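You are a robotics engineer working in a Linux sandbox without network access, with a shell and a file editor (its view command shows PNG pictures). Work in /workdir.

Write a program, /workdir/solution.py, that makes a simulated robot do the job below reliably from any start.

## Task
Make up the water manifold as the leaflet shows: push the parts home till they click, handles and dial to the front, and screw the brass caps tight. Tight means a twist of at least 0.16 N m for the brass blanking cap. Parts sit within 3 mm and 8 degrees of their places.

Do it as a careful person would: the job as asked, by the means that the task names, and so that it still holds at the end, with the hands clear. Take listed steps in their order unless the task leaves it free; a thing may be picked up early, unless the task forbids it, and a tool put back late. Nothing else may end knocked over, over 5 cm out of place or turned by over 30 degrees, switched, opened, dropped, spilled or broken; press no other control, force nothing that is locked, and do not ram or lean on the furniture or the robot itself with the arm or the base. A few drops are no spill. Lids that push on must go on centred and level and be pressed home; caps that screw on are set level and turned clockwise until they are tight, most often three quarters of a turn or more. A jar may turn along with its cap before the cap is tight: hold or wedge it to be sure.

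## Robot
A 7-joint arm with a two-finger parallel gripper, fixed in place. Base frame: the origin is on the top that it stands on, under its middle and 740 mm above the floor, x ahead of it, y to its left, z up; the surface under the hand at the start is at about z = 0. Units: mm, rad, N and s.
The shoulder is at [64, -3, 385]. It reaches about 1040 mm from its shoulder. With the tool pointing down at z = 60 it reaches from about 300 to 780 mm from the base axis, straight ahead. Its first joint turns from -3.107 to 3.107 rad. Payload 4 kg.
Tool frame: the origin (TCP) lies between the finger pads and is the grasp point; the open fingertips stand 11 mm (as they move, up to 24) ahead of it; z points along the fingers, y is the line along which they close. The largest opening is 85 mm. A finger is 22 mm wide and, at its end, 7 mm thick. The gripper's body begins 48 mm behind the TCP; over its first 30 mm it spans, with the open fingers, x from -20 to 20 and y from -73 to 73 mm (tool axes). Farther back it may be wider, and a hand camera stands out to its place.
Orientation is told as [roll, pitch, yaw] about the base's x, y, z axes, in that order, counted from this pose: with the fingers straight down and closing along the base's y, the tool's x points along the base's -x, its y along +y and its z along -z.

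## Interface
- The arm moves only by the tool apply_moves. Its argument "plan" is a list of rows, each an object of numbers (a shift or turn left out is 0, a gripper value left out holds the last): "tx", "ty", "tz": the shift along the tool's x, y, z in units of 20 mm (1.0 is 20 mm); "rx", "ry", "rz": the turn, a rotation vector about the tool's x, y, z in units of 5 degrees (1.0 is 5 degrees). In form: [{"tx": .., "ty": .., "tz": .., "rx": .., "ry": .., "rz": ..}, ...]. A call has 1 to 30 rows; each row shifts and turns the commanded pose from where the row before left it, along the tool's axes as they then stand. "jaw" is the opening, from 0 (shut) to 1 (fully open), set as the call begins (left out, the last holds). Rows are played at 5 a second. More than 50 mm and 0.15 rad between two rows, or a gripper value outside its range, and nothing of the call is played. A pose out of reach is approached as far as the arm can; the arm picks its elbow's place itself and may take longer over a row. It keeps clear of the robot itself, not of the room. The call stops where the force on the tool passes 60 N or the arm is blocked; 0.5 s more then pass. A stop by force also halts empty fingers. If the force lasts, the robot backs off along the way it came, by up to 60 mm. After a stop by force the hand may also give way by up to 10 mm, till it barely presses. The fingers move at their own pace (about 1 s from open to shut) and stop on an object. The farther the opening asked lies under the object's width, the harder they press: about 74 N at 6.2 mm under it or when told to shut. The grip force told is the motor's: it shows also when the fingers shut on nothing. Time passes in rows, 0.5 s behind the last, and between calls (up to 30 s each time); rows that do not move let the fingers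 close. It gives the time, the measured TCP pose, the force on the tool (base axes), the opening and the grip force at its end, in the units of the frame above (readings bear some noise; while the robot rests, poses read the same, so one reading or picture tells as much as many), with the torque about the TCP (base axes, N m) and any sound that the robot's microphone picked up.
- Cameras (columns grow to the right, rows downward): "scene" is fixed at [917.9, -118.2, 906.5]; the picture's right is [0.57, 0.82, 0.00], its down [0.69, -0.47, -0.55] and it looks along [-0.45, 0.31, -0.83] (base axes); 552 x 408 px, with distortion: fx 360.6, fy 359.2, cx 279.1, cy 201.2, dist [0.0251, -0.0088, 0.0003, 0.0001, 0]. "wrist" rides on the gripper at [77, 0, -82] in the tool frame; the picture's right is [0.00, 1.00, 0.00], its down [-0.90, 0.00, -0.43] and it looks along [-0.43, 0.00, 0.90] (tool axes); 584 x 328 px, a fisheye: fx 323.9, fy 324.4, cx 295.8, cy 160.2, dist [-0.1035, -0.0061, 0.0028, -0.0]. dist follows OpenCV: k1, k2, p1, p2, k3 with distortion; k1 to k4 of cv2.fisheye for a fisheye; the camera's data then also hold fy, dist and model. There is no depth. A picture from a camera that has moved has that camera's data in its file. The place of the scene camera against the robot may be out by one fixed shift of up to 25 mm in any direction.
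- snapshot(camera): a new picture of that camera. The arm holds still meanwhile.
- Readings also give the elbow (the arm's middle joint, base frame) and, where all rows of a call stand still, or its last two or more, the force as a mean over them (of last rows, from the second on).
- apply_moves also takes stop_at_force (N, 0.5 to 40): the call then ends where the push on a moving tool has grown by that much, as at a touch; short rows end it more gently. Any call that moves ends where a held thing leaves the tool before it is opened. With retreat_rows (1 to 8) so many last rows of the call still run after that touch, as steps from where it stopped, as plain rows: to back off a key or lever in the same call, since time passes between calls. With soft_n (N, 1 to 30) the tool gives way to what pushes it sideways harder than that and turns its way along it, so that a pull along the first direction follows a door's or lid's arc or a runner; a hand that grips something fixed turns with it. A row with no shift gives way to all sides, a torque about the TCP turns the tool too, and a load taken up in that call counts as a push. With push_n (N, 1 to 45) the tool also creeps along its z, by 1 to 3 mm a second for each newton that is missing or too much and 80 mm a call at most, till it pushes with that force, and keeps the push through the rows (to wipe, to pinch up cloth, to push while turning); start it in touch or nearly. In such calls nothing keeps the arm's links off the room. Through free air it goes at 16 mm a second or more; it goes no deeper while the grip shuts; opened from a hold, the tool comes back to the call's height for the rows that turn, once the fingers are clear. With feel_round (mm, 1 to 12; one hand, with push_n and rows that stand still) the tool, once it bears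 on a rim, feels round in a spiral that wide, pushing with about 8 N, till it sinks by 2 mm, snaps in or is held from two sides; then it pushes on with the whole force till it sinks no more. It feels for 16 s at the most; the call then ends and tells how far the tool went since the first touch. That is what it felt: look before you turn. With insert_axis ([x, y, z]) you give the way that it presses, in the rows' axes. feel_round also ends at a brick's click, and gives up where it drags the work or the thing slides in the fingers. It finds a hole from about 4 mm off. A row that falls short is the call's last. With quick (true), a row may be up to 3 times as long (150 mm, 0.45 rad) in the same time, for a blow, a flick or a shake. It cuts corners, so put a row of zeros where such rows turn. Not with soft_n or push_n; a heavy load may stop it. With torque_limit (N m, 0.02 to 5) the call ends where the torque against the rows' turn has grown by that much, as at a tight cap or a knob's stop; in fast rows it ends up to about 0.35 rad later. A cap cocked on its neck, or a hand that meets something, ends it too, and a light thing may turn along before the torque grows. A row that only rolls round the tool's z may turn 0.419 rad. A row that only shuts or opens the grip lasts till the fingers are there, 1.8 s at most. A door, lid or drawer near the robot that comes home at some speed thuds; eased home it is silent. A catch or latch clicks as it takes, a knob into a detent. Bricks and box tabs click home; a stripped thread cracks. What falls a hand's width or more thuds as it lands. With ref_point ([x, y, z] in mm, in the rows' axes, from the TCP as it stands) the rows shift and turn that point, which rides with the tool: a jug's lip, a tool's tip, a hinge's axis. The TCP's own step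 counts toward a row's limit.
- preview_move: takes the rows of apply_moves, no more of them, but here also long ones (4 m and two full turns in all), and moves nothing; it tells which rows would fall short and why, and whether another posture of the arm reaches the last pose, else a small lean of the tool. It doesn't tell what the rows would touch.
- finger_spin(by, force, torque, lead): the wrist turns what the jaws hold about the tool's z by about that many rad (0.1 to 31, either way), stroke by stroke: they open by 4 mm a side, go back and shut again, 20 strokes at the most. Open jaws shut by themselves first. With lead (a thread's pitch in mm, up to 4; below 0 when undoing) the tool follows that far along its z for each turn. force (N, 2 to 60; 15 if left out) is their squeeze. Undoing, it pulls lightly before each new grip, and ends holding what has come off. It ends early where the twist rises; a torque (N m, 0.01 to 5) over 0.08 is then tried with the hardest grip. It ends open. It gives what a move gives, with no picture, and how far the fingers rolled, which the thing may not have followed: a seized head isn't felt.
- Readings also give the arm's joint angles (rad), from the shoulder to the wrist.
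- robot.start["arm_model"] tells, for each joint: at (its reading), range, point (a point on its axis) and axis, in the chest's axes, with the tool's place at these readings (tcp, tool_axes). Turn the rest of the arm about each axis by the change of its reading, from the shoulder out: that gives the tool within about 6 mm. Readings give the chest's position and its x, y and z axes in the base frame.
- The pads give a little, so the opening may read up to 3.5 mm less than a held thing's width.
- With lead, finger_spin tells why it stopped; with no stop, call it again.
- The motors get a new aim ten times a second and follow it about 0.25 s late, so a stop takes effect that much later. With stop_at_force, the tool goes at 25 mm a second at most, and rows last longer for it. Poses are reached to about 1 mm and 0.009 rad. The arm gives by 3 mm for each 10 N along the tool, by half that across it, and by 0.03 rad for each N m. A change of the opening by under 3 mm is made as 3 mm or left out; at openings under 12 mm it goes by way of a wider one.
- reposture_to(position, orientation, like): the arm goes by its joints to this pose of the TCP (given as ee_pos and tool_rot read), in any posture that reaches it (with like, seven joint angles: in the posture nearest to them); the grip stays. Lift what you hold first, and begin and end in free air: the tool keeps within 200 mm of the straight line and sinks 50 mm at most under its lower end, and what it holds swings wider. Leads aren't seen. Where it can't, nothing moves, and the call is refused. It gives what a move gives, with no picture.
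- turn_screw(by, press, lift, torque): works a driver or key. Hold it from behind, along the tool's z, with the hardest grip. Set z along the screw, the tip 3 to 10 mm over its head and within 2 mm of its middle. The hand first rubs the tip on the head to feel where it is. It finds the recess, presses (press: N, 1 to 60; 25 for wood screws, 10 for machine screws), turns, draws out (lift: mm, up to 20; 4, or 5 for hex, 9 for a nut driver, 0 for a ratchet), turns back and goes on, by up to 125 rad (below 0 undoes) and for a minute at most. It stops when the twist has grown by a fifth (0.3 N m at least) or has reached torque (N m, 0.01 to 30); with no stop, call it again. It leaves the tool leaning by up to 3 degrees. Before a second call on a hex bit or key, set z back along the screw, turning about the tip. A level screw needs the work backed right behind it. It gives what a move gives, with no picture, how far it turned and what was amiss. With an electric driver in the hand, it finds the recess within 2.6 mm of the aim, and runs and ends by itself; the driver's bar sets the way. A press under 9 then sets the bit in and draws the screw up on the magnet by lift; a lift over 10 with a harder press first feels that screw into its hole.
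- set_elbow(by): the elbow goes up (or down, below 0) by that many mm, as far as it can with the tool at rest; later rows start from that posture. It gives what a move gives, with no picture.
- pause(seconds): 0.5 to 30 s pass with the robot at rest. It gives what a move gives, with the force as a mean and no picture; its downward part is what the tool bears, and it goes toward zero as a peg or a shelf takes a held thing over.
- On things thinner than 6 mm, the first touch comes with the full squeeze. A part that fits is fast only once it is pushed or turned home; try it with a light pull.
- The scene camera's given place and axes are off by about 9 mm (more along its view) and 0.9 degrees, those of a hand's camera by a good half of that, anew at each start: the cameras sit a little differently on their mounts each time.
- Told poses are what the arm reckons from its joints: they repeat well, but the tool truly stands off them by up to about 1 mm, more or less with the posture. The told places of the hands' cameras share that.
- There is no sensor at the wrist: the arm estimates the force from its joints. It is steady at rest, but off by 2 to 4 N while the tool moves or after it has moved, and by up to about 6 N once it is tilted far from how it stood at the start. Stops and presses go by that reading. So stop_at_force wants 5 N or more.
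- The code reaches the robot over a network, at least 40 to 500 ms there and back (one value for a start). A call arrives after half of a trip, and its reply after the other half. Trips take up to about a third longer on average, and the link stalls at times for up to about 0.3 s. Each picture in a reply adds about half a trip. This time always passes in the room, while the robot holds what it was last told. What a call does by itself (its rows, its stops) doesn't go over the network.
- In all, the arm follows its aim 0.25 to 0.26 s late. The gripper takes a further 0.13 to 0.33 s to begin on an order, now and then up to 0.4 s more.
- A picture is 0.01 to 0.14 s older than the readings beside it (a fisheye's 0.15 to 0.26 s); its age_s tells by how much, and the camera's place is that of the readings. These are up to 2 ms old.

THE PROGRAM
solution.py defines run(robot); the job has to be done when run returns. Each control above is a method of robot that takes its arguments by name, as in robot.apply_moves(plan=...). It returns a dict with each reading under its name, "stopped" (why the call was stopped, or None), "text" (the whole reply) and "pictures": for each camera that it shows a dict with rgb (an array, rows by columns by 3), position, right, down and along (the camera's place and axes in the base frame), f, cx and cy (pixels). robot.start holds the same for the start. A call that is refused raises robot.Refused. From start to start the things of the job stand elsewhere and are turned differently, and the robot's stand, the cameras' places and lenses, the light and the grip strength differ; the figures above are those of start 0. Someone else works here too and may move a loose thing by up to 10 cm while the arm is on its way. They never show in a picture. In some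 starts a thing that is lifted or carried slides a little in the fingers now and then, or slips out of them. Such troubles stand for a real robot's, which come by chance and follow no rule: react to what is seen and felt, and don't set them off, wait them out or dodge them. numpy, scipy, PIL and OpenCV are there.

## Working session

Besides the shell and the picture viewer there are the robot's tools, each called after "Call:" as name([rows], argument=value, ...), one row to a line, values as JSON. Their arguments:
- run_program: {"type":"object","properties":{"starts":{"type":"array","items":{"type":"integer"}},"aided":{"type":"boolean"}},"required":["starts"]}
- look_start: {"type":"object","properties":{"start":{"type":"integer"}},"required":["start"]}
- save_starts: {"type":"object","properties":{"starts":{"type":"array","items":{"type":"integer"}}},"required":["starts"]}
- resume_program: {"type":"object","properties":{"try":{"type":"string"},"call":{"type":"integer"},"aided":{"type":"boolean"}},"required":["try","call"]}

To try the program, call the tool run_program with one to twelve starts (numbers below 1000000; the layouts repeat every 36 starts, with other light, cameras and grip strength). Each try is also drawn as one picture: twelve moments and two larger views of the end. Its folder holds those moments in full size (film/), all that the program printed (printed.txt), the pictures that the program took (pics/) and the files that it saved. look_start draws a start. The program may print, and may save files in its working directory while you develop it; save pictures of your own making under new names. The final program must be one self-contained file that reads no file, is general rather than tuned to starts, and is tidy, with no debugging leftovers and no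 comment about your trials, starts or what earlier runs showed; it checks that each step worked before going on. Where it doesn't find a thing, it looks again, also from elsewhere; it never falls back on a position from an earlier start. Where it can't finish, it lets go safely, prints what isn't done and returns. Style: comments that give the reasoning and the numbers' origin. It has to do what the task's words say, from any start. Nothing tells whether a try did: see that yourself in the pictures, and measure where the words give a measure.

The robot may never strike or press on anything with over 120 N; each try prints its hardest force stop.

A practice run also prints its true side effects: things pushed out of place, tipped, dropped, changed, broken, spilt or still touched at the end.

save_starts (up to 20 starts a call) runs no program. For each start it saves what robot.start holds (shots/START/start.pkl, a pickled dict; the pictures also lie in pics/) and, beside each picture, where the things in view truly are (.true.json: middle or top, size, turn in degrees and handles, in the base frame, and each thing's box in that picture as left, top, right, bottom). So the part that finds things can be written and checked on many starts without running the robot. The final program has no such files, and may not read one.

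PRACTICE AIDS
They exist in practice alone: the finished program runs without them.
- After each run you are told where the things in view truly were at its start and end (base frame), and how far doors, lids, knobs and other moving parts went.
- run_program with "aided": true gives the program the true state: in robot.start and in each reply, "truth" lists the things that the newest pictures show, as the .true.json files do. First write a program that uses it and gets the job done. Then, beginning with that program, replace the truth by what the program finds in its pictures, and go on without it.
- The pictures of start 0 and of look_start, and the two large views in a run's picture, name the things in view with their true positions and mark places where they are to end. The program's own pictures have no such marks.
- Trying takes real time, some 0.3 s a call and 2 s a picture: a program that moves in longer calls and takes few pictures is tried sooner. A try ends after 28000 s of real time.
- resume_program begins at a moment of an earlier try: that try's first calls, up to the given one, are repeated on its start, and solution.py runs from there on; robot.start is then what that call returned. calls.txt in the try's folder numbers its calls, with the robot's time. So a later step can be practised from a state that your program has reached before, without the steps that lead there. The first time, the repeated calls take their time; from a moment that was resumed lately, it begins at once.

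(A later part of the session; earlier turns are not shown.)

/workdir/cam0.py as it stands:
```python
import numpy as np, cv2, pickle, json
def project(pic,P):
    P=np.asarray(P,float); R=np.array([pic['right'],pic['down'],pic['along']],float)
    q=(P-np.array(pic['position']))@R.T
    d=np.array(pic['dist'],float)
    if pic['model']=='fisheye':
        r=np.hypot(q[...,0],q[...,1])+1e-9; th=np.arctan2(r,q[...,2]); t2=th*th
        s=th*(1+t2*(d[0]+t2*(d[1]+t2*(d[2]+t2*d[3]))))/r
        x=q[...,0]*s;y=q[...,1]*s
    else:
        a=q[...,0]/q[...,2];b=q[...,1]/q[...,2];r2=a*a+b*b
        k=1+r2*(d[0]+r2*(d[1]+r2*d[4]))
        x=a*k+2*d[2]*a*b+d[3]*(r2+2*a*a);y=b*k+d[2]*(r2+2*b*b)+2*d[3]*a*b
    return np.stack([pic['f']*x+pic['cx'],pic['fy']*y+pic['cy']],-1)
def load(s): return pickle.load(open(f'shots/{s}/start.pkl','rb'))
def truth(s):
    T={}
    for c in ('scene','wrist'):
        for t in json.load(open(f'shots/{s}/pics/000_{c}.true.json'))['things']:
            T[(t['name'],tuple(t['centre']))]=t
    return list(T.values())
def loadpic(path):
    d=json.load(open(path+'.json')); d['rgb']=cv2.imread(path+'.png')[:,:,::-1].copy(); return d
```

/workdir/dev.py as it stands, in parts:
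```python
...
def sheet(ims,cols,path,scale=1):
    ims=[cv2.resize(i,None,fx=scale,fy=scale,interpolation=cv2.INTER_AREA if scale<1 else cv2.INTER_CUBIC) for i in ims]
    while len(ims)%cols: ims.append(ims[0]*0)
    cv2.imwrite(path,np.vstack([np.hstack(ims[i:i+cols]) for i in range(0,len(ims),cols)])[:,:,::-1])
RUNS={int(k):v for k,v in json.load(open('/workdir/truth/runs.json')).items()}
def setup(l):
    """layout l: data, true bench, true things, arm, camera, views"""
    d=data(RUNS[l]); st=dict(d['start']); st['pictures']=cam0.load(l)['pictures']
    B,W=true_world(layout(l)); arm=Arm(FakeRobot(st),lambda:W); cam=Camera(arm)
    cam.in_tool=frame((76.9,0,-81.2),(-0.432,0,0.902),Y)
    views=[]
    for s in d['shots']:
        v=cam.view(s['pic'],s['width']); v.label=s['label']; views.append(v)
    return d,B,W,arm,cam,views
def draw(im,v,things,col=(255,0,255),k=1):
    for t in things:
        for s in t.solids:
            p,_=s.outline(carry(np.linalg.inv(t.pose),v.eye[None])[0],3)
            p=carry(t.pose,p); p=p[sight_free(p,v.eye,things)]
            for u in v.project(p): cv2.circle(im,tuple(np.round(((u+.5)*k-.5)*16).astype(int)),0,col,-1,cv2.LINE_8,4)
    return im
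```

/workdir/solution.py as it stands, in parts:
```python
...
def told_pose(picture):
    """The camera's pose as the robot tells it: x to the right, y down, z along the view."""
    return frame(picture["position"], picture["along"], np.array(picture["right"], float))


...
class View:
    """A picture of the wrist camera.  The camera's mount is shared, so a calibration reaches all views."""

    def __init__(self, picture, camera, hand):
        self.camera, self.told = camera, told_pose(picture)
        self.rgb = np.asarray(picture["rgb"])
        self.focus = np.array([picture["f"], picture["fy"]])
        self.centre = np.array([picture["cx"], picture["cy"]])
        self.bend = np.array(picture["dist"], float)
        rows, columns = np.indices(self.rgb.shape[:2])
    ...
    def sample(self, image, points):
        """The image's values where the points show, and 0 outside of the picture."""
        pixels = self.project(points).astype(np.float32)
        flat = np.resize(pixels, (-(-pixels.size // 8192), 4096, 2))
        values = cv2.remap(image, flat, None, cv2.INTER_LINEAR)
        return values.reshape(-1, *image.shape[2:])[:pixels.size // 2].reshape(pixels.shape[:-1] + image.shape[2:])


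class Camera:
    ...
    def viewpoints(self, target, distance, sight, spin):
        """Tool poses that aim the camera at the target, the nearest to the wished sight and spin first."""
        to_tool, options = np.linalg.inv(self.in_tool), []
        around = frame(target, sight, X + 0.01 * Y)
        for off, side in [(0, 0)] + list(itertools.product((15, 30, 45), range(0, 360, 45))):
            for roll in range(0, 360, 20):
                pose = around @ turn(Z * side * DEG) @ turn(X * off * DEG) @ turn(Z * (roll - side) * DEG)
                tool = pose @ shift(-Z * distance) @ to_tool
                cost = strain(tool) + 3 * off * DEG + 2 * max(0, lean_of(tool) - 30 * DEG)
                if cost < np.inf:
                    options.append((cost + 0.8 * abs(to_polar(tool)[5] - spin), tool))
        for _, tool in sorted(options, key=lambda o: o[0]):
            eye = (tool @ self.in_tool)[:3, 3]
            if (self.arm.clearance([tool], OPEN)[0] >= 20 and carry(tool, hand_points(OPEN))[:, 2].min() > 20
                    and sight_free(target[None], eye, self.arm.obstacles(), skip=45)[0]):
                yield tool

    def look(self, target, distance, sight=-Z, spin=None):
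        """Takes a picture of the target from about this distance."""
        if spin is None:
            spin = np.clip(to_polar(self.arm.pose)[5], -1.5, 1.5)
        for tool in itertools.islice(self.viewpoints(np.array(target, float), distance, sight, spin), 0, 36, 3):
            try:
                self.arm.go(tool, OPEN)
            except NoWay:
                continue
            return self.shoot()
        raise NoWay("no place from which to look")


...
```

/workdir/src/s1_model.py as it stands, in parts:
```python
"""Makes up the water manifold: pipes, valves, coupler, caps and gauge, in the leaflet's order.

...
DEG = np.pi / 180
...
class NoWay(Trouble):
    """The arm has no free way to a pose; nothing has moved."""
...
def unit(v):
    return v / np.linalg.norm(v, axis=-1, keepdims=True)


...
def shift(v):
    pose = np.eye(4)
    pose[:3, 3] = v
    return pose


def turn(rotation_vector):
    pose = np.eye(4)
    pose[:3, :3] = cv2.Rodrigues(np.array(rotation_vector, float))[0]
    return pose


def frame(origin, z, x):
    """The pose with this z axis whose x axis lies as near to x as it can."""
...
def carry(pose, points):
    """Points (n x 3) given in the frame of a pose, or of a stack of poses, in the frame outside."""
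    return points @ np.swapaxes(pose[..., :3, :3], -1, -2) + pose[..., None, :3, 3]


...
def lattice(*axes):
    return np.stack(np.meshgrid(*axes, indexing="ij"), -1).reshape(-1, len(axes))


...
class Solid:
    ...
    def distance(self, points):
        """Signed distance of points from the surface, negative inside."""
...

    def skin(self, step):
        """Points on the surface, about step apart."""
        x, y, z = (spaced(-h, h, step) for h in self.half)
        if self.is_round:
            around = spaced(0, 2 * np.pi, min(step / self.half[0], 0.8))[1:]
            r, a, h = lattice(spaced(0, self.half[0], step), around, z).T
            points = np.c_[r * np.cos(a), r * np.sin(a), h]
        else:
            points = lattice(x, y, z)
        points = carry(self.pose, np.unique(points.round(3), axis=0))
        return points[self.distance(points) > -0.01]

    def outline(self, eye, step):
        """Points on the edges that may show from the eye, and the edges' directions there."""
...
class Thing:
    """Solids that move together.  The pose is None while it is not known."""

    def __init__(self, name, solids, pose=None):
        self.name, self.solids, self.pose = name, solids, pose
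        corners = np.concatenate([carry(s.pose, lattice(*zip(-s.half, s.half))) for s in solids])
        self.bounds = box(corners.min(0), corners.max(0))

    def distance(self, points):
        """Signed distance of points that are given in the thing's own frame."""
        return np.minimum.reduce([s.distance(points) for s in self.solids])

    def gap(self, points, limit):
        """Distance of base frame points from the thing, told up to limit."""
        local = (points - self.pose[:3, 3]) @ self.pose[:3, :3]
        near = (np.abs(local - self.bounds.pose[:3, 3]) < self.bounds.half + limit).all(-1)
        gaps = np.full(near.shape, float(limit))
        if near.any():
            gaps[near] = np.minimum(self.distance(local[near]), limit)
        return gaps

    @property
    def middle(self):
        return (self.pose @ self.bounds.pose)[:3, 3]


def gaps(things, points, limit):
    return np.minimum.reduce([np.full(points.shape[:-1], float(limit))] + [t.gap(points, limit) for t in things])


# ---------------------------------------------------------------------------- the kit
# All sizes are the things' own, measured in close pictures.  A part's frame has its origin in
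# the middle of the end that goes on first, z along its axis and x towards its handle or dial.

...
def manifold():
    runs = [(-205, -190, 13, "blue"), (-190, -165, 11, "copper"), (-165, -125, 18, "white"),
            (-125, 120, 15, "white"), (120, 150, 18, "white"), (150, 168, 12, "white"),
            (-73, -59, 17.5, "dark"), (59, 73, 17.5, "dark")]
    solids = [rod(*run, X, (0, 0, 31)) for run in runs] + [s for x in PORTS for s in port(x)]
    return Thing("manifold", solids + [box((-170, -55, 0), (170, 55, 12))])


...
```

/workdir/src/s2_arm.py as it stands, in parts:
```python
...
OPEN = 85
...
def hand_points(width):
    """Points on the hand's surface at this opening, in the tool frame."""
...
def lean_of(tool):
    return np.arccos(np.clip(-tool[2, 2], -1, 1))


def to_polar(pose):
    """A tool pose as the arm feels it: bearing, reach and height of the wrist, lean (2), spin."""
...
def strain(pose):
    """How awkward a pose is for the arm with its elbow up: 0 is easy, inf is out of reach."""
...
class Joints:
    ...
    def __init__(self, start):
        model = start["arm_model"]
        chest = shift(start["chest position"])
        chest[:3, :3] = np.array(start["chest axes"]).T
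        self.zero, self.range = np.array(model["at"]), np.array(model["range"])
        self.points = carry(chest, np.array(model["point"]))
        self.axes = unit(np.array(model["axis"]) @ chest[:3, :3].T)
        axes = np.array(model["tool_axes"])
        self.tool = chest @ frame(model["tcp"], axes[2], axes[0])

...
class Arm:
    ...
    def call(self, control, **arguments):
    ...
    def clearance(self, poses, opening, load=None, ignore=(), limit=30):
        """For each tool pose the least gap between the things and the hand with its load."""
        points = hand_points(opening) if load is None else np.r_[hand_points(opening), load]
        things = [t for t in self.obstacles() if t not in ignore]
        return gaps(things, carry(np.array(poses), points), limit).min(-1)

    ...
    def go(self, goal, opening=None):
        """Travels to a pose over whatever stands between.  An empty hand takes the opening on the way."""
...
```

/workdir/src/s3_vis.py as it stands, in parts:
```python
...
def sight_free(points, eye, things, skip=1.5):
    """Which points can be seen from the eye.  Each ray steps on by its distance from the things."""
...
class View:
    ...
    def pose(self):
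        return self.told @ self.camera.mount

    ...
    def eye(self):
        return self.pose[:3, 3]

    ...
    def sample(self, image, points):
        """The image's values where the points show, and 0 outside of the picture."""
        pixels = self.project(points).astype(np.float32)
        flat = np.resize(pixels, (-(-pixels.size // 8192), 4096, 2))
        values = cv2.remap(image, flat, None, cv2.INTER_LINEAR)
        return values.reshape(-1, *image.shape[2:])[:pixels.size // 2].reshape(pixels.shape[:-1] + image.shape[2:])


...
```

```bash
cd /workdir && cat >> dev.py <<'EOF'
MOUNTS={int(k):np.array(v) for k,v in json.load(open('/workdir/truth/mounts.json')).items()}
def mount_of(m): return shift(m[:3])@turn(m[3:6])
EOF
sed -i 's/runs = \[(-205, -190, 13, "blue"), (-190, -165, 11, "copper")/runs = [(-195, -180, 12, "blue"), (-180, -155, 11, "copper")/; s/(-165, -125, 18, "white")/(-152, -125, 18, "white")/' src/s1_model.py && cat > t14.py <<'EOF'
from dev import *
S={}
for l in range(36):
    d,B,W,arm,cam,V=setup(l); cam.mount=mount_of(MOUNTS[l])
    if l==0: W=[t for t in W if not(t.name=='cap' and abs(t.pose[0,3]-715)<3)]
    W=[t for t in W if t.name!='walls']
    cells=carry(B,lattice(np.arange(-560,561,12),np.arange(-300,400,12),[0]))
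    cells=cells[gaps(W,cells,20)>8]
    meds=[]
    for v in V:
        img=v.rgb.astype(np.float32)
        c=cells[(v.sample(v.usable,cells)>0)]; c=c[sight_free(c,v.eye,W)]
        w=(v.eye[2]/np.linalg.norm(c-v.eye,axis=1))**3
        if len(c)<50: continue
        c=c[np.random.choice(len(c),600,p=w/w.sum())]
        px=v.sample(img,c); med=np.median(px,0); meds.append(med)
        def put(k,px): S.setdefault(k,[]).append(np.c_[px,np.tile(med,(len(px),1)),np.full(len(px),l)])
        put('bench',px)
        for t in W:
            dist=np.linalg.norm(t.middle-v.eye)
            if dist>(420 if t.name not in('leaflet','manifold') else 700): continue
            for s in t.solids:
                if s.colour is None or (min(s.half)<2.4 and t.name!='leaflet'): continue
                p=s.skin(3 if t.name not in('leaflet',) else 25)
                n=np.stack([s.distance(p+e*0.3)-s.distance(p-e*0.3) for e in np.eye(3)],-1)/0.6
                ok=(np.linalg.norm(n,axis=1)>0.95)
                lp=(p-s.pose[:3,3])@s.pose[:3,:3]
                ok&=((s.half-np.abs(lp))[:,2]>2)|(np.hypot(lp[:,0],lp[:,1])<s.half[0]-2)
                p=carry(t.pose,p[ok]); n=n[ok]@t.pose[:3,:3].T
                ok=((n*unit(v.eye-p)).sum(1)>0.6)&(v.sample(v.usable,p)>0)
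                if not ok.any(): continue
                p=p[ok]; p=p[sight_free(p,v.eye,W)]
                if len(p)>60: p=p[np.random.choice(len(p),60,replace=False)]
                if len(p): put(s.colour+':'+t.name.split()[-1],v.sample(img,p))
    if l<8: print(l,np.array(meds)[:,1].round(), np.log(np.array(meds)[:,0]/np.array(meds)[:,2]).round(2))
pickle.dump({k:np.concatenate(v) for k,v in S.items()},open('/tmp/col.pkl','wb'))
EOF
python3 t14.py; cat > t15.py <<'EOF'
from dev import *
S=pickle.load(open('/tmp/col.pkl','rb'))
def feat(a):
    l=np.log(a[:,:3]+8)-np.log(a[:,3:6]+8)
    return np.c_[l.mean(1),l[:,0]-l[:,1],l[:,2]-l[:,1]]
ims=[]
for k,a in sorted(S.items()):
    f=feat(a); print('%-18s %6d'%(k,len(a)),np.percentile(f,[5,50,95],axis=0).T.ravel())
    im=np.zeros((200,400,3),np.uint8)
    H=np.histogram2d(f[:,2],f[:,1],200,[[-1.5,1.5],[-1.5,1.5]])[0]; H2=np.histogram2d(f[:,2],f[:,0],200,[[-1.5,1.5],[-2.2,0.8]])[0]
    im[:,:200]=(255*(H/H.max())**.35)[...,None]; im[:,200:]=(255*(H2/H2.max())**.35)[...,None]
    im[100,:,0]=150; im[:,100,0]=150; im[:,200+147,0]=150; im[:,0]=80; im[0]=80
    cv2.putText(im,k,(4,14),0,.5,(255,255,0)); ims.append(im)
sheet(ims,4,'v/a.png')
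EOF
python3 t15.py
```

```text
0 [119. 134. 132. 138. 127. 132. 140. 148. 116. 115. 105. 132. 136. 123.  94.] [0.6  0.61 0.61 0.6  0.62 0.59 0.59 0.57 0.62 0.64 0.62 0.6  0.59 0.61 0.68]
1 [152. 151. 131. 150. 126. 130. 140. 131. 148. 152. 154. 135. 169. 139. 130. 136.] [0.52 0.48 0.53 0.5  0.54 0.52 0.51 0.51 0.53 0.53 0.51 0.53 0.5  0.51 0.57 0.46]
2 [156. 160. 142. 159. 138. 147. 152. 147. 148. 159. 149. 126. 162. 174. 157.] [0.51 0.5  0.58 0.55 0.55 0.54 0.56 0.52 0.58 0.49 0.49 0.51 0.51 0.53 0.53]
3 [156. 174. 149. 176. 144. 155. 174. 171. 169. 173. 139. 161. 156. 122. 173.] [0.53 0.5  0.55 0.49 0.55 0.52 0.52 0.51 0.52 0.52 0.55 0.56 0.53 0.63 0.52]
4 [143. 148. 163. 154. 142. 145. 161. 145. 143. 157. 139. 130. 106. 146. 116.] [0.45 0.49 0.48 0.49 0.5  0.45 0.46 0.5  0.48 0.46 0.5  0.47 0.55 0.5  0.46]
5 [151. 135. 141. 130. 151. 138. 133. 148. 148. 126. 125. 160. 139. 145. 140. 143.] [0.51 0.52 0.53 0.53 0.54 0.55 0.53 0.51 0.51 0.55 0.54 0.5  0.54 0.53 0.52 0.53]
6 [141. 156. 154. 151. 143. 142. 154. 148. 160. 121. 148. 146. 132. 125. 128. 170.] [0.52 0.5  0.5  0.5  0.52 0.51 0.49 0.47 0.49 0.51 0.48 0.53 0.49 0.52 0.51 0.48]
7 [134. 151. 154. 139. 148. 140. 157. 152. 125. 112. 152. 151. 117. 141. 146.] [0.52 0.5  0.53 0.53 0.53 0.49 0.5  0.53 0.55 0.55 0.55 0.52 0.57 0.5  0.52]
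bench              331800 [-0.46  0.    0.21 -0.05  0.    0.03 -0.04  0.    0.09]
blue:manifold        4685 [-0.83 -0.26  0.15 -0.76 -0.56 -0.25  0.5   0.74  0.84]
blue:valve           2465 [-1.05 -0.33  0.17 -0.7  -0.45 -0.19  0.39  0.74  0.9 ]
brass:cap           14407 [-1.   -0.6   0.51 -0.17  0.04  0.25 -0.85 -0.44  0.16]
brass:gauge          5857 [-1.31 -0.65  0.24 -0.1   0.06  0.23 -0.82 -0.49 -0.02]
brass:valve          7531 [-1.81 -0.83 -0.19 -0.01  0.11  0.35 -1.02 -0.57 -0.19]
copper:manifold      9677 [-1.12 -0.63  0.29 -0.02  0.35  0.5  -0.48 -0.24  0.17]
copper:pipe         13468 [-2.55 -0.85 -0.46  0.2   0.53  0.84 -0.67 -0.41  0.22]
dark:gauge           6800 [-1.56 -0.86 -0.18 -0.2  -0.16  0.02 -0.01  0.25  0.28]
dark:manifold       19151 [-0.83 -0.32  0.16 -0.21 -0.19 -0.07  0.11  0.26  0.29]
green:valve          2669 [-1.24 -0.53  0.09 -0.95 -0.68 -0.3  -0.4  -0.22  0.09]
red:valve            1999 [-1.28 -0.48  0.14  0.16  0.75  1.05 -0.07  0.16  0.24]
white:coupler       11230 [-0.29  0.39  0.61 -0.21 -0.16 -0.08  0.13  0.23  0.29]
white:leaflet        6715 [-0.21  0.4   0.57 -0.2  -0.14 -0.    0.05  0.21  0.26]
white:manifold      81898 [-0.45  0.23  0.57 -0.2  -0.15 -0.    0.02  0.21  0.28]
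white:valve         27727 [-0.23  0.43  0.61 -0.22 -0.17 -0.1   0.16  0.24  0.3 ]
```

View /workdir/v/a.png

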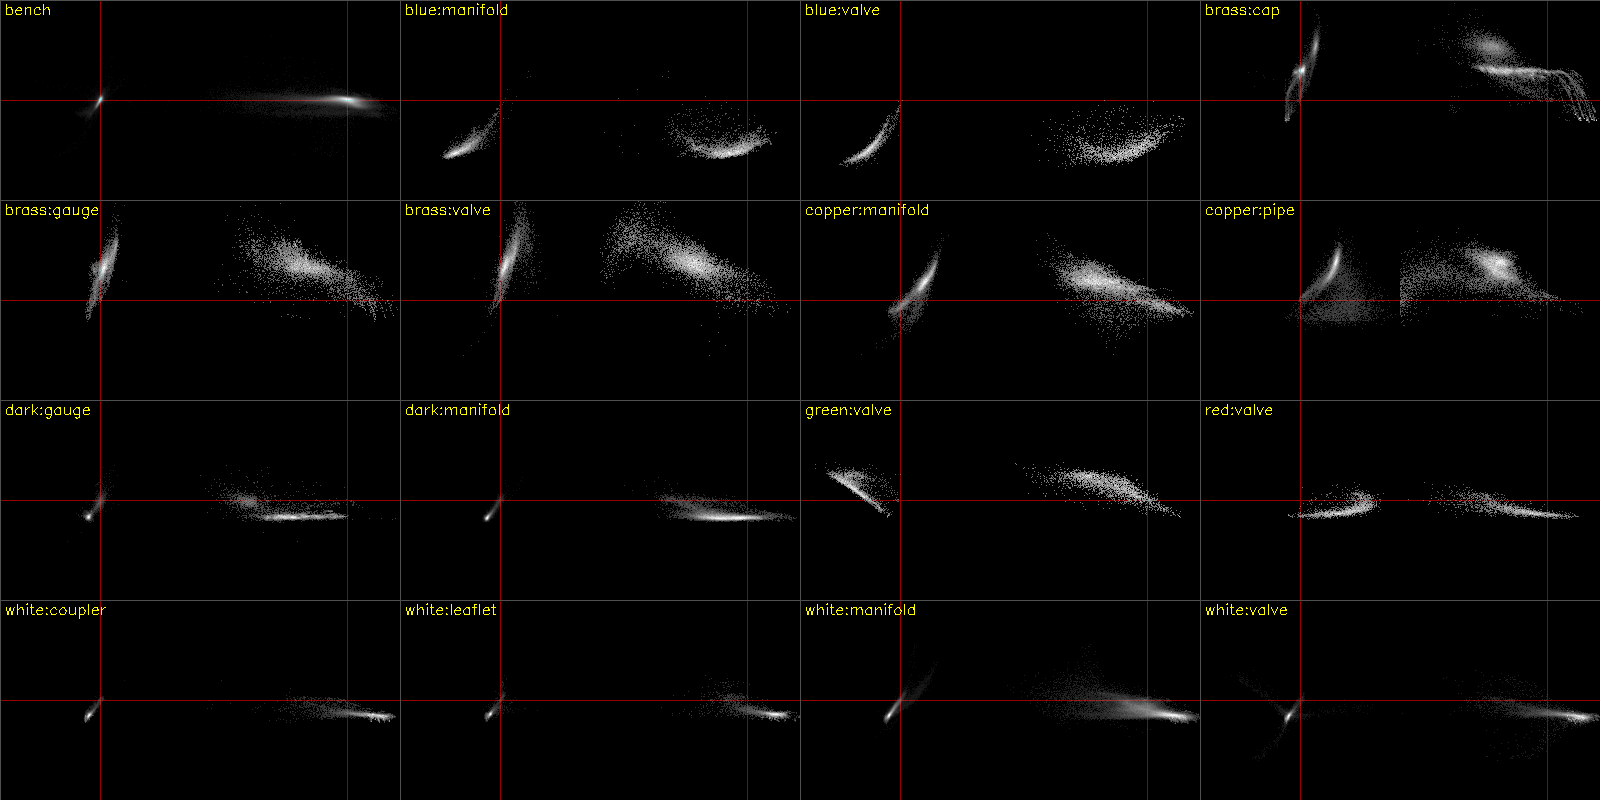

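```bash
cd /workdir && cat > t16.py <<'EOF'
from dev import *
S=pickle.load(open('/tmp/col.pkl','rb'))
def feat(a):
    l=np.log(a[:,:3]+8)-np.log(a[:,3:6]+8)
    return np.c_[l.mean(1),l[:,0]-l[:,1],l[:,2]-l[:,1]]
rng=np.random.default_rng(0)
def em(f,k):
    best=None
    for rep in range(6):
        mu=f[rng.choice(len(f),k)]; sd=np.tile(f.std(0),(k,1)); w=np.ones(k)/k
        for it in range(60):
            p=w*np.exp(-.5*(((f[:,None]-mu)/sd)**2).sum(-1))/sd.prod(1)/15.75; tot=p.sum(1,keepdims=True)+0.004
            r=p/tot; w=r.sum(0)/r.sum(); mu=r.T@f/r.sum(0)[:,None]; sd=np.sqrt(np.einsum('nk,nkd->kd',r,(f[:,None]-mu)**2)/r.sum(0)[:,None]+1e-4)
        if best is None or np.log(tot).mean()>best[0]: best=(np.log(tot).mean(),w,mu,sd)
    return best
for name,keys,k in [('bench',['bench'],4),('white',['white:coupler','white:valve','white:manifold'],3),('dark',['dark:gauge','dark:manifold'],3),('brass',['brass:cap','brass:cap','brass:gauge','brass:valve'],4),('copper',['copper:pipe','copper:pipe','copper:manifold'],3),('blue',['blue:valve','blue:manifold'],2),('red',['red:valve'],2),('green',['green:valve'],2)]:
    f=np.concatenate([feat(S[q][rng.choice(len(S[q]),4000)]) for q in keys]); ll,w,mu,sd=em(f,k)
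    print(name,round(ll,2))
    for i in np.argsort(-w): print('   ',round(w[i],2),mu[i],sd[i].round(3).tolist())
a=S['bench']; m=np.array([np.median(a[a[:,6]==l,3:6],0) for l in range(36)]); print(np.log((m[:,0]+8)/(m[:,1]+8)),np.log((m[:,2]+8)/(m[:,1]+8)),m.mean(1))
EOF
python3 t16.py
```

```text
bench 4.88
    0.6 [ 0.01  0.   -0.  ] [0.093, 0.016, 0.024]
    0.19 [-0.25  0.02 -0.02] [0.223, 0.02, 0.031]
    0.17 [ 0.13 -0.04  0.06] [0.106, 0.021, 0.03]
    0.04 [-0.4  -0.08  0.09] [0.583, 0.073, 0.101]
white 4.16
    0.42 [ 0.49 -0.18  0.26] [0.09, 0.022, 0.028]
    0.41 [ 0.27 -0.15  0.22] [0.174, 0.021, 0.022]
    0.17 [-0.16 -0.08  0.12] [0.256, 0.055, 0.068]
dark 3.57
    0.81 [-0.48 -0.18  0.26] [0.375, 0.023, 0.024]
    0.11 [-1.24 -0.01  0.03] [0.419, 0.04, 0.064]
    0.08 [-0.64 -0.12  0.19] [0.343, 0.028, 0.033]
brass 1.32
    0.47 [-0.51  0.03 -0.42] [0.284, 0.046, 0.064]
    0.21 [-0.97  0.22 -0.8 ] [0.286, 0.033, 0.099]
    0.2 [-0.82  0.11 -0.57] [0.204, 0.049, 0.083]
    0.12 [ 0.26 -0.1  -0.03] [0.321, 0.077, 0.205]
copper 0.43
    0.41 [-0.8   0.53 -0.54] [0.157, 0.039, 0.097]
    0.41 [-0.69  0.35 -0.25] [0.328, 0.092, 0.111]
    0.19 [-2.31  0.66 -0.  ] [0.264, 0.211, 0.233]
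blue 1.16
    0.61 [-0.35 -0.6   0.79] [0.242, 0.101, 0.057]
    0.39 [-0.28 -0.36  0.62] [0.441, 0.093, 0.096]
red 1.03
    0.53 [-0.84  0.9   0.07] [0.309, 0.139, 0.086]
    0.47 [-0.16  0.47  0.2 ] [0.235, 0.226, 0.032]
green 0.79
    0.67 [-0.74 -0.76 -0.29] [0.312, 0.142, 0.081]
    0.33 [-0.18 -0.51 -0.05] [0.227, 0.136, 0.088]
[0.21 0.18 0.22 0.23 0.15 0.2  0.19 0.19 0.2  0.18 0.22 0.22 0.17 0.16 0.19 0.24 0.19 0.19 0.19 0.18 0.16 0.24 0.15 0.18 0.21 0.13 0.21 0.03 0.16 0.22 0.1  0.2  0.23
 0.18 0.16 0.23] [-0.36 -0.29 -0.28 -0.29 -0.28 -0.3  -0.29 -0.3  -0.3  -0.27 -0.34 -0.28 -0.23 -0.27 -0.31 -0.31 -0.24 -0.29 -0.34 -0.28 -0.28 -0.32 -0.27 -0.25 -0.29 -0.24 -0.26 -0.17
 -0.28 -0.34 -0.22 -0.3  -0.31 -0.22 -0.26 -0.29] [128.47 136.96 151.65 161.2  140.65 138.43 144.61 143.73 131.04 158.3  142.39 156.93 148.6  164.21 125.72 125.45 153.37 174.59 142.14 126.43 139.99 146.23 144.75 148.09
 124.16 165.72 164.23 155.06 130.34 133.61 135.73 152.96 136.5  126.97 157.43 147.4 ]
```

```bash
cd /workdir && python3 - <<'EOF'
s=open('src/s1_model.py').read()
s=s.replace('''    def skin(self, step):
''','''    def entry(self, eye, rays, grow=0):
        """How far along each ray from the eye the solid begins; inf where the ray misses it."""
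        eye, rays = (eye - self.pose[:3, 3]) @ self.pose[:3, :3], rays @ self.pose[:3, :3] + 1e-9
        half = self.half + grow
        one, other = (-half - eye) / rays, (half - eye) / rays
        near, far = np.minimum(one, other).max(-1), np.maximum(one, other).min(-1)
        if self.is_round:
            flat = rays[:, 0] ** 2 + rays[:, 1] ** 2
            middle = -(rays[:, :2] @ eye[:2]) / flat
            chord = np.sqrt(np.maximum(middle ** 2 + (half[0] ** 2 - eye[:2] @ eye[:2]) / flat, 0))
            near, far = np.maximum(near, middle - chord), np.minimum(far, middle + chord)
        return np.where((near < far) & (near > 0), near, np.inf)

    def skin(self, step):
''')
s=s.replace('''    @property
    def middle(self):''','''    def entry(self, eye, rays, grow=0):
        """How far along each ray from the eye, both in the base frame, the thing begins."""
        eye, rays = (eye - self.pose[:3, 3]) @ self.pose[:3, :3], rays @ self.pose[:3, :3]
        depth = np.full(len(rays), np.inf)
        inside = self.bounds.distance(eye) < 2 * grow + 1
        near = np.isfinite(self.bounds.entry(eye, rays, grow)) | inside
        if near.any():
            depth[near] = np.minimum.reduce([s.entry(eye, rays[near], grow) for s in self.solids])
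        return depth

    @property
    def middle(self):''')
s=s.replace('''

# ---------------------------------------------------------------------------- the kit''','''

def in_sight(points, eye, things, slack=1):
    """Which of the points no thing hides from the eye."""
    rays, free = unit(points - eye), np.ones(len(points), bool)
    for thing in things:
        free &= thing.entry(eye, rays) > np.linalg.norm(points - eye, axis=1) - slack
    return free


# ---------------------------------------------------------------------------- the kit''')
open('src/s1_model.py','w').write(s)
EOF
cat > src/s3_vis.py <<'EOF'


# ---------------------------------------------------------------------------- pictures

# How each colour looks beside the bench's wood, which takes out exposure and colour cast.  A row
# is a share, then mean and spread of three log ratios: brightness, red to green, blue to green.
# The figures are the clusters that the things' pixels form in light, in shade and in glare.
COLOURS = {
    "bench": [(0.60, 0.0, 0.12, 0.0, 0.018, 0.0, 0.026), (0.20, -0.3, 0.3, 0.02, 0.022, -0.02, 0.035),
              (0.17, 0.13, 0.12, -0.04, 0.022, 0.06, 0.032), (0.02, -1.0, 0.5, 0.0, 0.05, 0.0, 0.07)],
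    "white": [(0.8, 0.42, 0.18, -0.17, 0.03, 0.24, 0.036), (0.2, -0.1, 0.28, -0.11, 0.05, 0.16, 0.06)],
    "dark": [(0.8, -0.55, 0.42, -0.17, 0.032, 0.25, 0.038), (0.2, -1.4, 0.35, -0.05, 0.07, 0.08, 0.1)],
    "brass": [(0.45, -0.4, 0.4, 0.03, 0.055, -0.41, 0.09), (0.4, -0.9, 0.35, 0.17, 0.07, -0.68, 0.17),
              (0.15, 0.55, 0.13, -0.15, 0.06, -0.08, 0.22)],
    "copper": [(0.45, -0.8, 0.25, 0.53, 0.07, -0.52, 0.13), (0.4, -0.65, 0.35, 0.35, 0.1, -0.27, 0.12),
               (0.15, -2.1, 0.4, 0.66, 0.22, 0.0, 0.25)],
    "blue": [(0.6, -0.35, 0.3, -0.6, 0.12, 0.78, 0.09), (0.4, -0.3, 0.45, -0.36, 0.1, 0.6, 0.11)],
    "red": [(0.5, -0.85, 0.35, 0.9, 0.16, 0.07, 0.1), (0.5, -0.2, 0.3, 0.47, 0.22, 0.19, 0.06)],
    "green": [(0.65, -0.75, 0.35, -0.76, 0.15, -0.29, 0.1), (0.35, -0.2, 0.3, -0.5, 0.14, -0.05, 0.11)],
}
ANY_COLOUR = 0.06       # density of a colour that is none of these


def log_colours(rgb):
    """Brightness and the two colour ratios; 8 counts are added to calm the noise in the dark."""
    logs = np.log(rgb.astype(np.float32) + 8)
    return np.stack([logs.mean(-1), logs[..., 0] - logs[..., 1], logs[..., 2] - logs[..., 1]], -1)


def colour_evidence(rgb, wood):
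    """For each colour an image that runs from -1 (surely not) to 1 (surely so)."""
    logs = log_colours(cv2.GaussianBlur(rgb.astype(np.float32), (0, 0), 0.6))
    # The exposure changes from picture to picture, so the wood's brightness is read from each.
    is_wood = np.abs(logs[..., 1:] - wood).max(-1) < 0.06
    level = np.median(logs[is_wood, 0]) if is_wood.mean() > 0.05 else np.log(150)
    grain = (1.2 * np.exp(-logs[..., :1])) ** 2
    logs -= np.r_[level, wood].astype(np.float32)
    density = {}
    for colour, rows in COLOURS.items():
        density[colour] = 0
        for share, *figures in rows:
            variance = np.float32(figures[1::2]) ** 2 + grain
            exponent = ((logs - np.float32(figures[0::2])) ** 2 / variance).sum(-1)
            density[colour] += share * np.exp(-exponent / 2) / np.sqrt((2 * np.pi) ** 3 * variance.prod(-1))
    evidence = {}
    for colour, own in density.items():
        other = ANY_COLOUR + (density["bench"] if colour != "bench" else 0)
        evidence[colour] = ((own - other) / (own + other)).astype(np.float32)
    return evidence


def edge_tensor(rgb):
    """Products of the colour gradients (xx, xy, yy) over the local brightness."""
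    image = cv2.GaussianBlur(rgb.astype(np.float32), (0, 0), 0.7)
    light = cv2.GaussianBlur(image.mean(-1), (0, 0), 5)[..., None] + 25
    # Shadows and highlights change the brightness alone, so a change of hue counts for more.
    image = 2.5 * image - 1.9 * image.mean(-1, keepdims=True)
    gx, gy = (cv2.Scharr(image, -1, *order) / (32 * light) for order in ((1, 0), (0, 1)))
    return np.dstack([(gx * gx).sum(-1), (gx * gy).sum(-1), (gy * gy).sum(-1)])


def told_pose(picture):
    """The camera's pose as the robot tells it: x to the right, y down, z along the view."""
    return frame(picture["position"], picture["along"], np.array(picture["right"], float))


class View:
    """A picture of the wrist camera.  The camera's mount is shared, so a calibration reaches all views."""

    def __init__(self, picture, camera, width):
        self.camera, self.told = camera, told_pose(picture)
        self.rgb = np.asarray(picture["rgb"])
        self.usable = camera.image_circle.copy()
        hand = hand_points(width)
        for side in (1, -1):
            finger = carry(np.linalg.inv(camera.in_tool @ camera.mount), hand[(hand[:, 2] > -60) & (side * hand[:, 1] > 0)])
            hull = cv2.convexHull(camera.pixels(finger).round().astype(np.int32))
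            cv2.fillConvexPoly(self.usable, hull, 0)
            cv2.polylines(self.usable, [hull], True, 0, 21)

    @functools.cached_property
    def evidence(self):
        return {colour: image * self.usable for colour, image in colour_evidence(self.rgb, self.camera.wood).items()}

    @functools.cached_property
    def edges(self):
        return edge_tensor(self.rgb) * self.usable[..., None]

    @property
    def pose(self):
        return self.told @ self.camera.mount

    @property
    def eye(self):
        return self.pose[:3, 3]

    def project(self, points):
        return self.camera.pixels(carry(np.linalg.inv(self.pose), points))

    def sample(self, image, points):
        """The image's values where the points show, and 0 outside of the picture."""
        pixels = self.project(points).astype(np.float32)
        table = np.resize(pixels, (pixels.size // 2048 + 1, 1024, 2))       # remap wants short rows
        values = cv2.remap(image, table, None, cv2.INTER_LINEAR).reshape(-1, *image.shape[2:])
        return values[:pixels.size // 2].reshape(pixels.shape[:-1] + image.shape[2:])

    def uncovered(self, things, grow):
        """A mask of the usable pixels on which none of the things shows."""
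        rays = self.camera.rays[::2, ::2] @ self.pose[:3, :3].T
        free = np.ones(rays.shape[:2], np.float32)
        for thing in things:
            free.flat[np.isfinite(thing.entry(self.eye, rays.reshape(-1, 3), grow))] = 0
        return self.usable * cv2.resize(free, self.usable.shape[::-1])


class Camera:
    """The wrist camera.  mount is its true pose relative to the told one, wood the bench's hue."""

    def __init__(self, arm):
        picture = arm.reading["pictures"]["wrist"]
        self.arm, self.mount, self.wood = arm, np.eye(4), None
        self.in_tool = np.linalg.inv(arm.measured) @ told_pose(picture)
        self.focus, self.centre = np.array([picture["f"], picture["fy"]]), np.array([picture["cx"], picture["cy"]])
        self.bend = np.r_[np.array(picture["dist"])[::-1], 1]
        offsets = (np.dstack(np.indices(np.shape(picture["rgb"])[:2])[::-1]) - self.centre + 1e-6) / self.focus
        radius, angles = np.linalg.norm(offsets, axis=-1), np.linspace(0, 1.35, 300)
        angle = np.interp(radius, angles * np.polyval(self.bend, angles ** 2), angles)
        self.rays = np.dstack([unit(offsets) * np.sin(angle)[..., None], np.cos(angle)])
        # The lens lights the picture up to 0.88 focal lengths from its middle.
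        self.image_circle = (radius < 0.86).astype(np.float32)
        self.image_circle[[0, -1]] = 0

    def pixels(self, points):
        """Pixels of points in the camera's frame, by OpenCV's fisheye model."""
        off_axis = np.hypot(points[..., 0], points[..., 1]) + 1e-9
        angle = np.minimum(np.arctan2(off_axis, points[..., 2]), 1.35)
        return points[..., :2] * (angle * np.polyval(self.bend, angle ** 2) / off_axis)[..., None] * self.focus + self.centre

    def shoot(self):
        # A picture is up to 0.26 s old, so the arm has to have stood still for that long.
        self.arm.call("pause", seconds=0.5)
        return View(self.arm.robot.snapshot(camera="wrist")["pictures"]["wrist"], self, self.arm.width)

    def learn_wood(self, views):
        """Of all that shows in pictures from above, the wood is the only large thing that is warm in hue."""
        logs = np.concatenate([log_colours(view.rgb[view.usable > 0]) for view in views])
        hues = logs[logs[:, 0] > np.median(logs[:, 0]) - 0.2, 1:]
        warmth = hues[:, 0] - hues[:, 1]
        self.wood = np.median(hues[warmth > np.percentile(warmth, 70)], axis=0)
        for reach in (0.12, 0.08, 0.08):
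            self.wood = np.median(hues[np.abs(hues - self.wood).max(-1) < reach], axis=0)

    def viewpoints(self, target, distance, sight, spin):
        """Tool poses that aim the camera at the target, the nearest to the wished sight and spin first."""
        to_tool, options = np.linalg.inv(self.in_tool), []
        around = frame(target, sight, X + 0.01 * Y)
        for off, side in [(0, 0)] + list(itertools.product((15, 30, 45), range(0, 360, 45))):
            for roll in range(0, 360, 20):
                pose = around @ turn(Z * side * DEG) @ turn(X * off * DEG) @ turn(Z * (roll - side) * DEG)
                tool = pose @ shift(-Z * distance) @ to_tool
                cost = strain(tool) + 3 * off * DEG + 2 * max(0, lean_of(tool) - 30 * DEG)
                if cost < np.inf:
                    options.append((cost + 0.8 * abs(to_polar(tool)[5] - spin), tool))
        for _, tool in sorted(options, key=lambda option: option[0]):
            if (self.arm.clearance([tool], OPEN)[0] >= 20 and carry(tool, hand_points(OPEN))[:, 2].min() > 20
                    and in_sight(target[None], (tool @ self.in_tool)[:3, 3], self.arm.obstacles(), slack=50)[0]):
                yield tool

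    def look(self, target, distance, sight=-Z, spin=None):
        """Takes a picture of the target from about this distance."""
        if spin is None:
            spin = np.clip(to_polar(self.arm.pose)[5], -1.5, 1.5)
        for tool in itertools.islice(self.viewpoints(np.array(target, float), distance, sight, spin), 0, 36, 3):
            try:
                self.arm.go(tool, OPEN)
            except NoWay:
                continue
            return self.shoot()
        raise NoWay("no place from which to look")


# ---------------------------------------------------------------------------- matching models

def cast(thing, eye, step):
    """Points on the thing as an eye in its frame sees it, by colour; "bench" is a halo round it."""
    across = frame(thing.bounds.pose[:3, 3], thing.bounds.pose[:3, 3] - eye, X + 0.1 * Y + 0.01 * Z)
    corners = carry(np.linalg.inv(across) @ thing.bounds.pose, lattice(*zip(-thing.bounds.half, thing.bounds.half)))
    distance = np.linalg.norm(across[:3, 3] - eye)
    reach = np.abs(corners[:, :2] * distance / np.maximum(distance + corners[:, 2:], distance / 3)).max(0) + 12
    rays = unit(carry(across, lattice(*(np.arange(step / 2 - r, r, step) for r in reach), [0])) - eye)
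    depths = np.array([solid.entry(eye, rays) for solid in thing.solids])
    depth, colours = depths.min(0), np.array([solid.colour or "" for solid in thing.solids])[depths.argmin(0)]
    inner, outer = (np.min([s.entry(eye, rays, grow) for s in thing.solids if s.colour], axis=0) for grow in (3, 9))
    halo = np.isinf(inner) & np.isfinite(outer)
    faces = {"bench": eye + rays[halo] * (outer[halo, None] + 9)}
    for colour in set(colours[np.isfinite(depth)]) - {""}:
        hit = np.isfinite(depth) & (colours == colour)
        faces[colour] = eye + rays[hit] * depth[hit, None]
    return faces


class Sketch:
    """How a thing would show in a view: coloured points on its faces and points on its outline."""

    def __init__(self, thing, view, others):
        self.view, pose = view, thing.pose
        eye = carry(np.linalg.inv(pose), view.eye[None])[0]
        pixel = np.linalg.norm(thing.middle - view.eye) / view.camera.focus[0]
        step = max(pixel, np.sqrt(np.prod(np.sort(thing.bounds.half)[1:]) / 250))

        def shows(points, hiders):
            points = carry(pose, points)
            return in_sight(points, view.eye, hiders) & (view.sample(view.usable, points) > 0.9)

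        faces = cast(thing, eye, step)
        whole = sum(len(points) for colour, points in faces.items() if colour != "bench")
        self.faces = {colour: points[shows(points, others)] for colour, points in faces.items()}
        self.halo = self.faces.pop("bench")
        self.count = sum(map(len, self.faces.values()))
        self.share = self.count / max(whole, 1)
        self.area = self.count * (step / pixel) ** 2            # in pixels
        points, tangents = map(np.concatenate, zip(*(s.outline(eye, 1.5 * step) for s in thing.solids)))
        seen = shows(points, others + [thing]) & (thing.distance(points) > -0.1)
        self.outline = points[seen]
        along = view.project(carry(pose, self.outline + tangents[seen])) - view.project(carry(pose, self.outline))
        self.length = np.linalg.norm(along, axis=1) + 1e-9
        ny, nx = along.T / self.length * [[-1], [1]]
        self.across = np.c_[nx * nx, 2 * nx * ny, ny * ny]

    def colour_match(self, poses):
        """From -1 to 1: how well the picture's colours bear out the thing at each of the poses."""
        view = self.view
        total = sum(view.sample(view.evidence[c], carry(poses, p)).sum(-1) for c, p in self.faces.items())
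        return total / max(self.count, 1)

    def halo_match(self, poses):
        return self.view.sample(self.view.evidence["bench"], carry(poses, self.halo)).sum(-1) / max(len(self.halo), 1)

    def edge_match(self, poses):
        """From 0 to about 1: how well the picture's edges follow the outline."""
        tensor = self.view.sample(self.view.edges, carry(poses, self.outline))
        across = np.maximum((tensor * self.across).sum(-1), 0)
        strength = np.log1p(across / (0.002 + tensor[..., 0] + tensor[..., 2] - across).clip(0.002)) / 3
        return strength @ self.length / max(self.length.sum(), 1e-9)

    def match(self, poses):
        return self.colour_match(poses) + 0.3 * self.halo_match(poses) + self.edge_match(poses)


def refine(thing, views, others, reach, finest=0.15):
    """Moves the thing to where it matches the views best, within reach (x, y, z, yaw), coarse to fine.

    Returns the mean colour match and edge match there, and the area in pixels on which they rest.
    """
    step = np.array(reach, float) / 2
    for level in itertools.count():
        if level in (0, 2):
            sketches = [s for s in (Sketch(thing, view, others) for view in views) if s.count > 8 and s.share > 0.25]
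            if not sketches:
                return -1, 0, 0
            weights = np.array([s.area for s in sketches]) / sum(s.area for s in sketches)
        offsets = lattice(*(np.arange(-2, 3) * s if s else [0] for s in step))
        turns = {a: shift(thing.middle) @ turn(Z * a) @ shift(-thing.middle) @ thing.pose for a in set(offsets[:, 3])}
        poses = np.array([turns[a] for a in offsets[:, 3]])
        poses[:, :3, 3] += offsets[:, :3]
        scores = weights @ [s.match(poses) for s in sketches]
        thing.pose = poses[np.argmax(scores - 1e-6 * np.abs(offsets).sum(1))]
        if step[:3].max() <= finest:
            return (weights @ [s.colour_match(thing.pose) for s in sketches],
                    weights @ [s.edge_match(thing.pose) for s in sketches], sum(s.area for s in sketches))
        step /= 2
EOF
python3 - <<'EOF'
s=open('/workdir/dev.py').read()
s=s.replace("v=cam.view(s['pic'],s['width'])","v=View(s['pic'],cam,s['width'])").replace("sight_free(p,v.eye,things)","in_sight(p,v.eye,things)")
s=s.replace("    cam.in_tool=frame((76.9,0,-81.2),(-0.432,0,0.902),Y)\n","    arm.reading=dict(st); arm.reading['pictures']={'wrist':d['shots'][0]['pic']}; cam=Camera(arm)\n    cam.in_tool=frame((76.9,0,-81.2),(-0.432,0,0.902),Y)\n    if calibrated: cam.mount=mount_of(MOUNTS[l])\n")
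s=s.replace("def setup(l):","def setup(l,calibrated=False):").replace("    return d,B,W,arm,cam,views","    cam.learn_wood(views[:2])\n    return d,B,W,arm,cam,views")
open('/workdir/dev.py','w').write(s)
EOF
cat > t17.py <<'EOF'
from dev import *
S=pickle.load(open('/tmp/col.pkl','rb')); a=S['bench']
ims=[]; E=[]
for l in range(36):
    d,B,W,arm,cam,V=setup(l,True)
    m=np.median(a[a[:,6]==l,3:6],0); E.append(cam.wood-log_colours(m)[1:])
    if l in(0,4,11,27):
        for v in (V[1],V[-2],V[-1]):
            t=time.time(); e=v.evidence; t=time.time()-t
            o=np.zeros(v.rgb.shape); 
            for c,rgb in dict(bench=(90,70,50),dark=(120,0,160),white=(255,255,255),brass=(255,220,0),copper=(255,110,0),blue=(0,80,255),red=(255,0,0),green=(0,255,0)).items():
                w=np.clip(e[c],0,1)[...,None]; o=o*(1-w)+w*np.array(rgb)
            ims.append((v.rgb,o.astype(np.uint8)))
print(t,np.array(E).T.round(3).tolist())
sheet([x for i in range(0,len(ims),3) for x in [p[0] for p in ims[i:i+3]]+[p[1] for p in ims[i:i+3]]],3,'v/a.png',0.75)
EOF
python3 t17.py
```

```text
0.20400571823120117 [[0.00800000037997961, 0.004000000189989805, -0.006000000052154064, -0.017000000923871994, 0.01899999938905239, -0.0010000000474974513, 0.003000000026077032, 0.006000000052154064, 0.0010000000474974513, -0.00800000037997961, 0.0, 0.0, -0.0010000000474974513, -0.0020000000949949026, -0.0010000000474974513, -0.003000000026077032, -0.004999999888241291, 0.014999999664723873, 0.004000000189989805, -0.007000000216066837, 0.008999999612569809, -0.007000000216066837, -0.004000000189989805, 0.0020000000949949026, -0.0010000000474974513, -0.0, -0.0020000000949949026, -0.0, -0.0, 0.004999999888241291, 0.003000000026077032, -0.0, 0.0010000000474974513, 0.0020000000949949026, -0.003000000026077032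, -0.004999999888241291], [0.010999999940395355, -0.003000000026077032, -0.004999999888241291, 0.027000000700354576, 0.0010000000474974513, 0.0020000000949949026, 0.004999999888241291, 0.0020000000949949026, 0.012000000104308128, 0.003000000026077032, 0.009999999776482582, 0.004999999888241291, 0.020999999716877937, 0.004000000189989805, 0.0010000000474974513, 0.007000000216066837, -0.0010000000474974513, 0.003000000026077032, -0.0, -0.0, 0.007000000216066837, 0.012000000104308128, 0.010999999940395355, -0.008999999612569809, -0.0010000000474974513, 0.014000000432133675, 0.00800000037997961, 0.009999999776482582, 0.017000000923871994, -0.0010000000474974513, 0.004000000189989805, 0.003000000026077032, 0.007000000216066837, 0.003000000026077032, 0.004000000189989805, 0.01899999938905239]]
```

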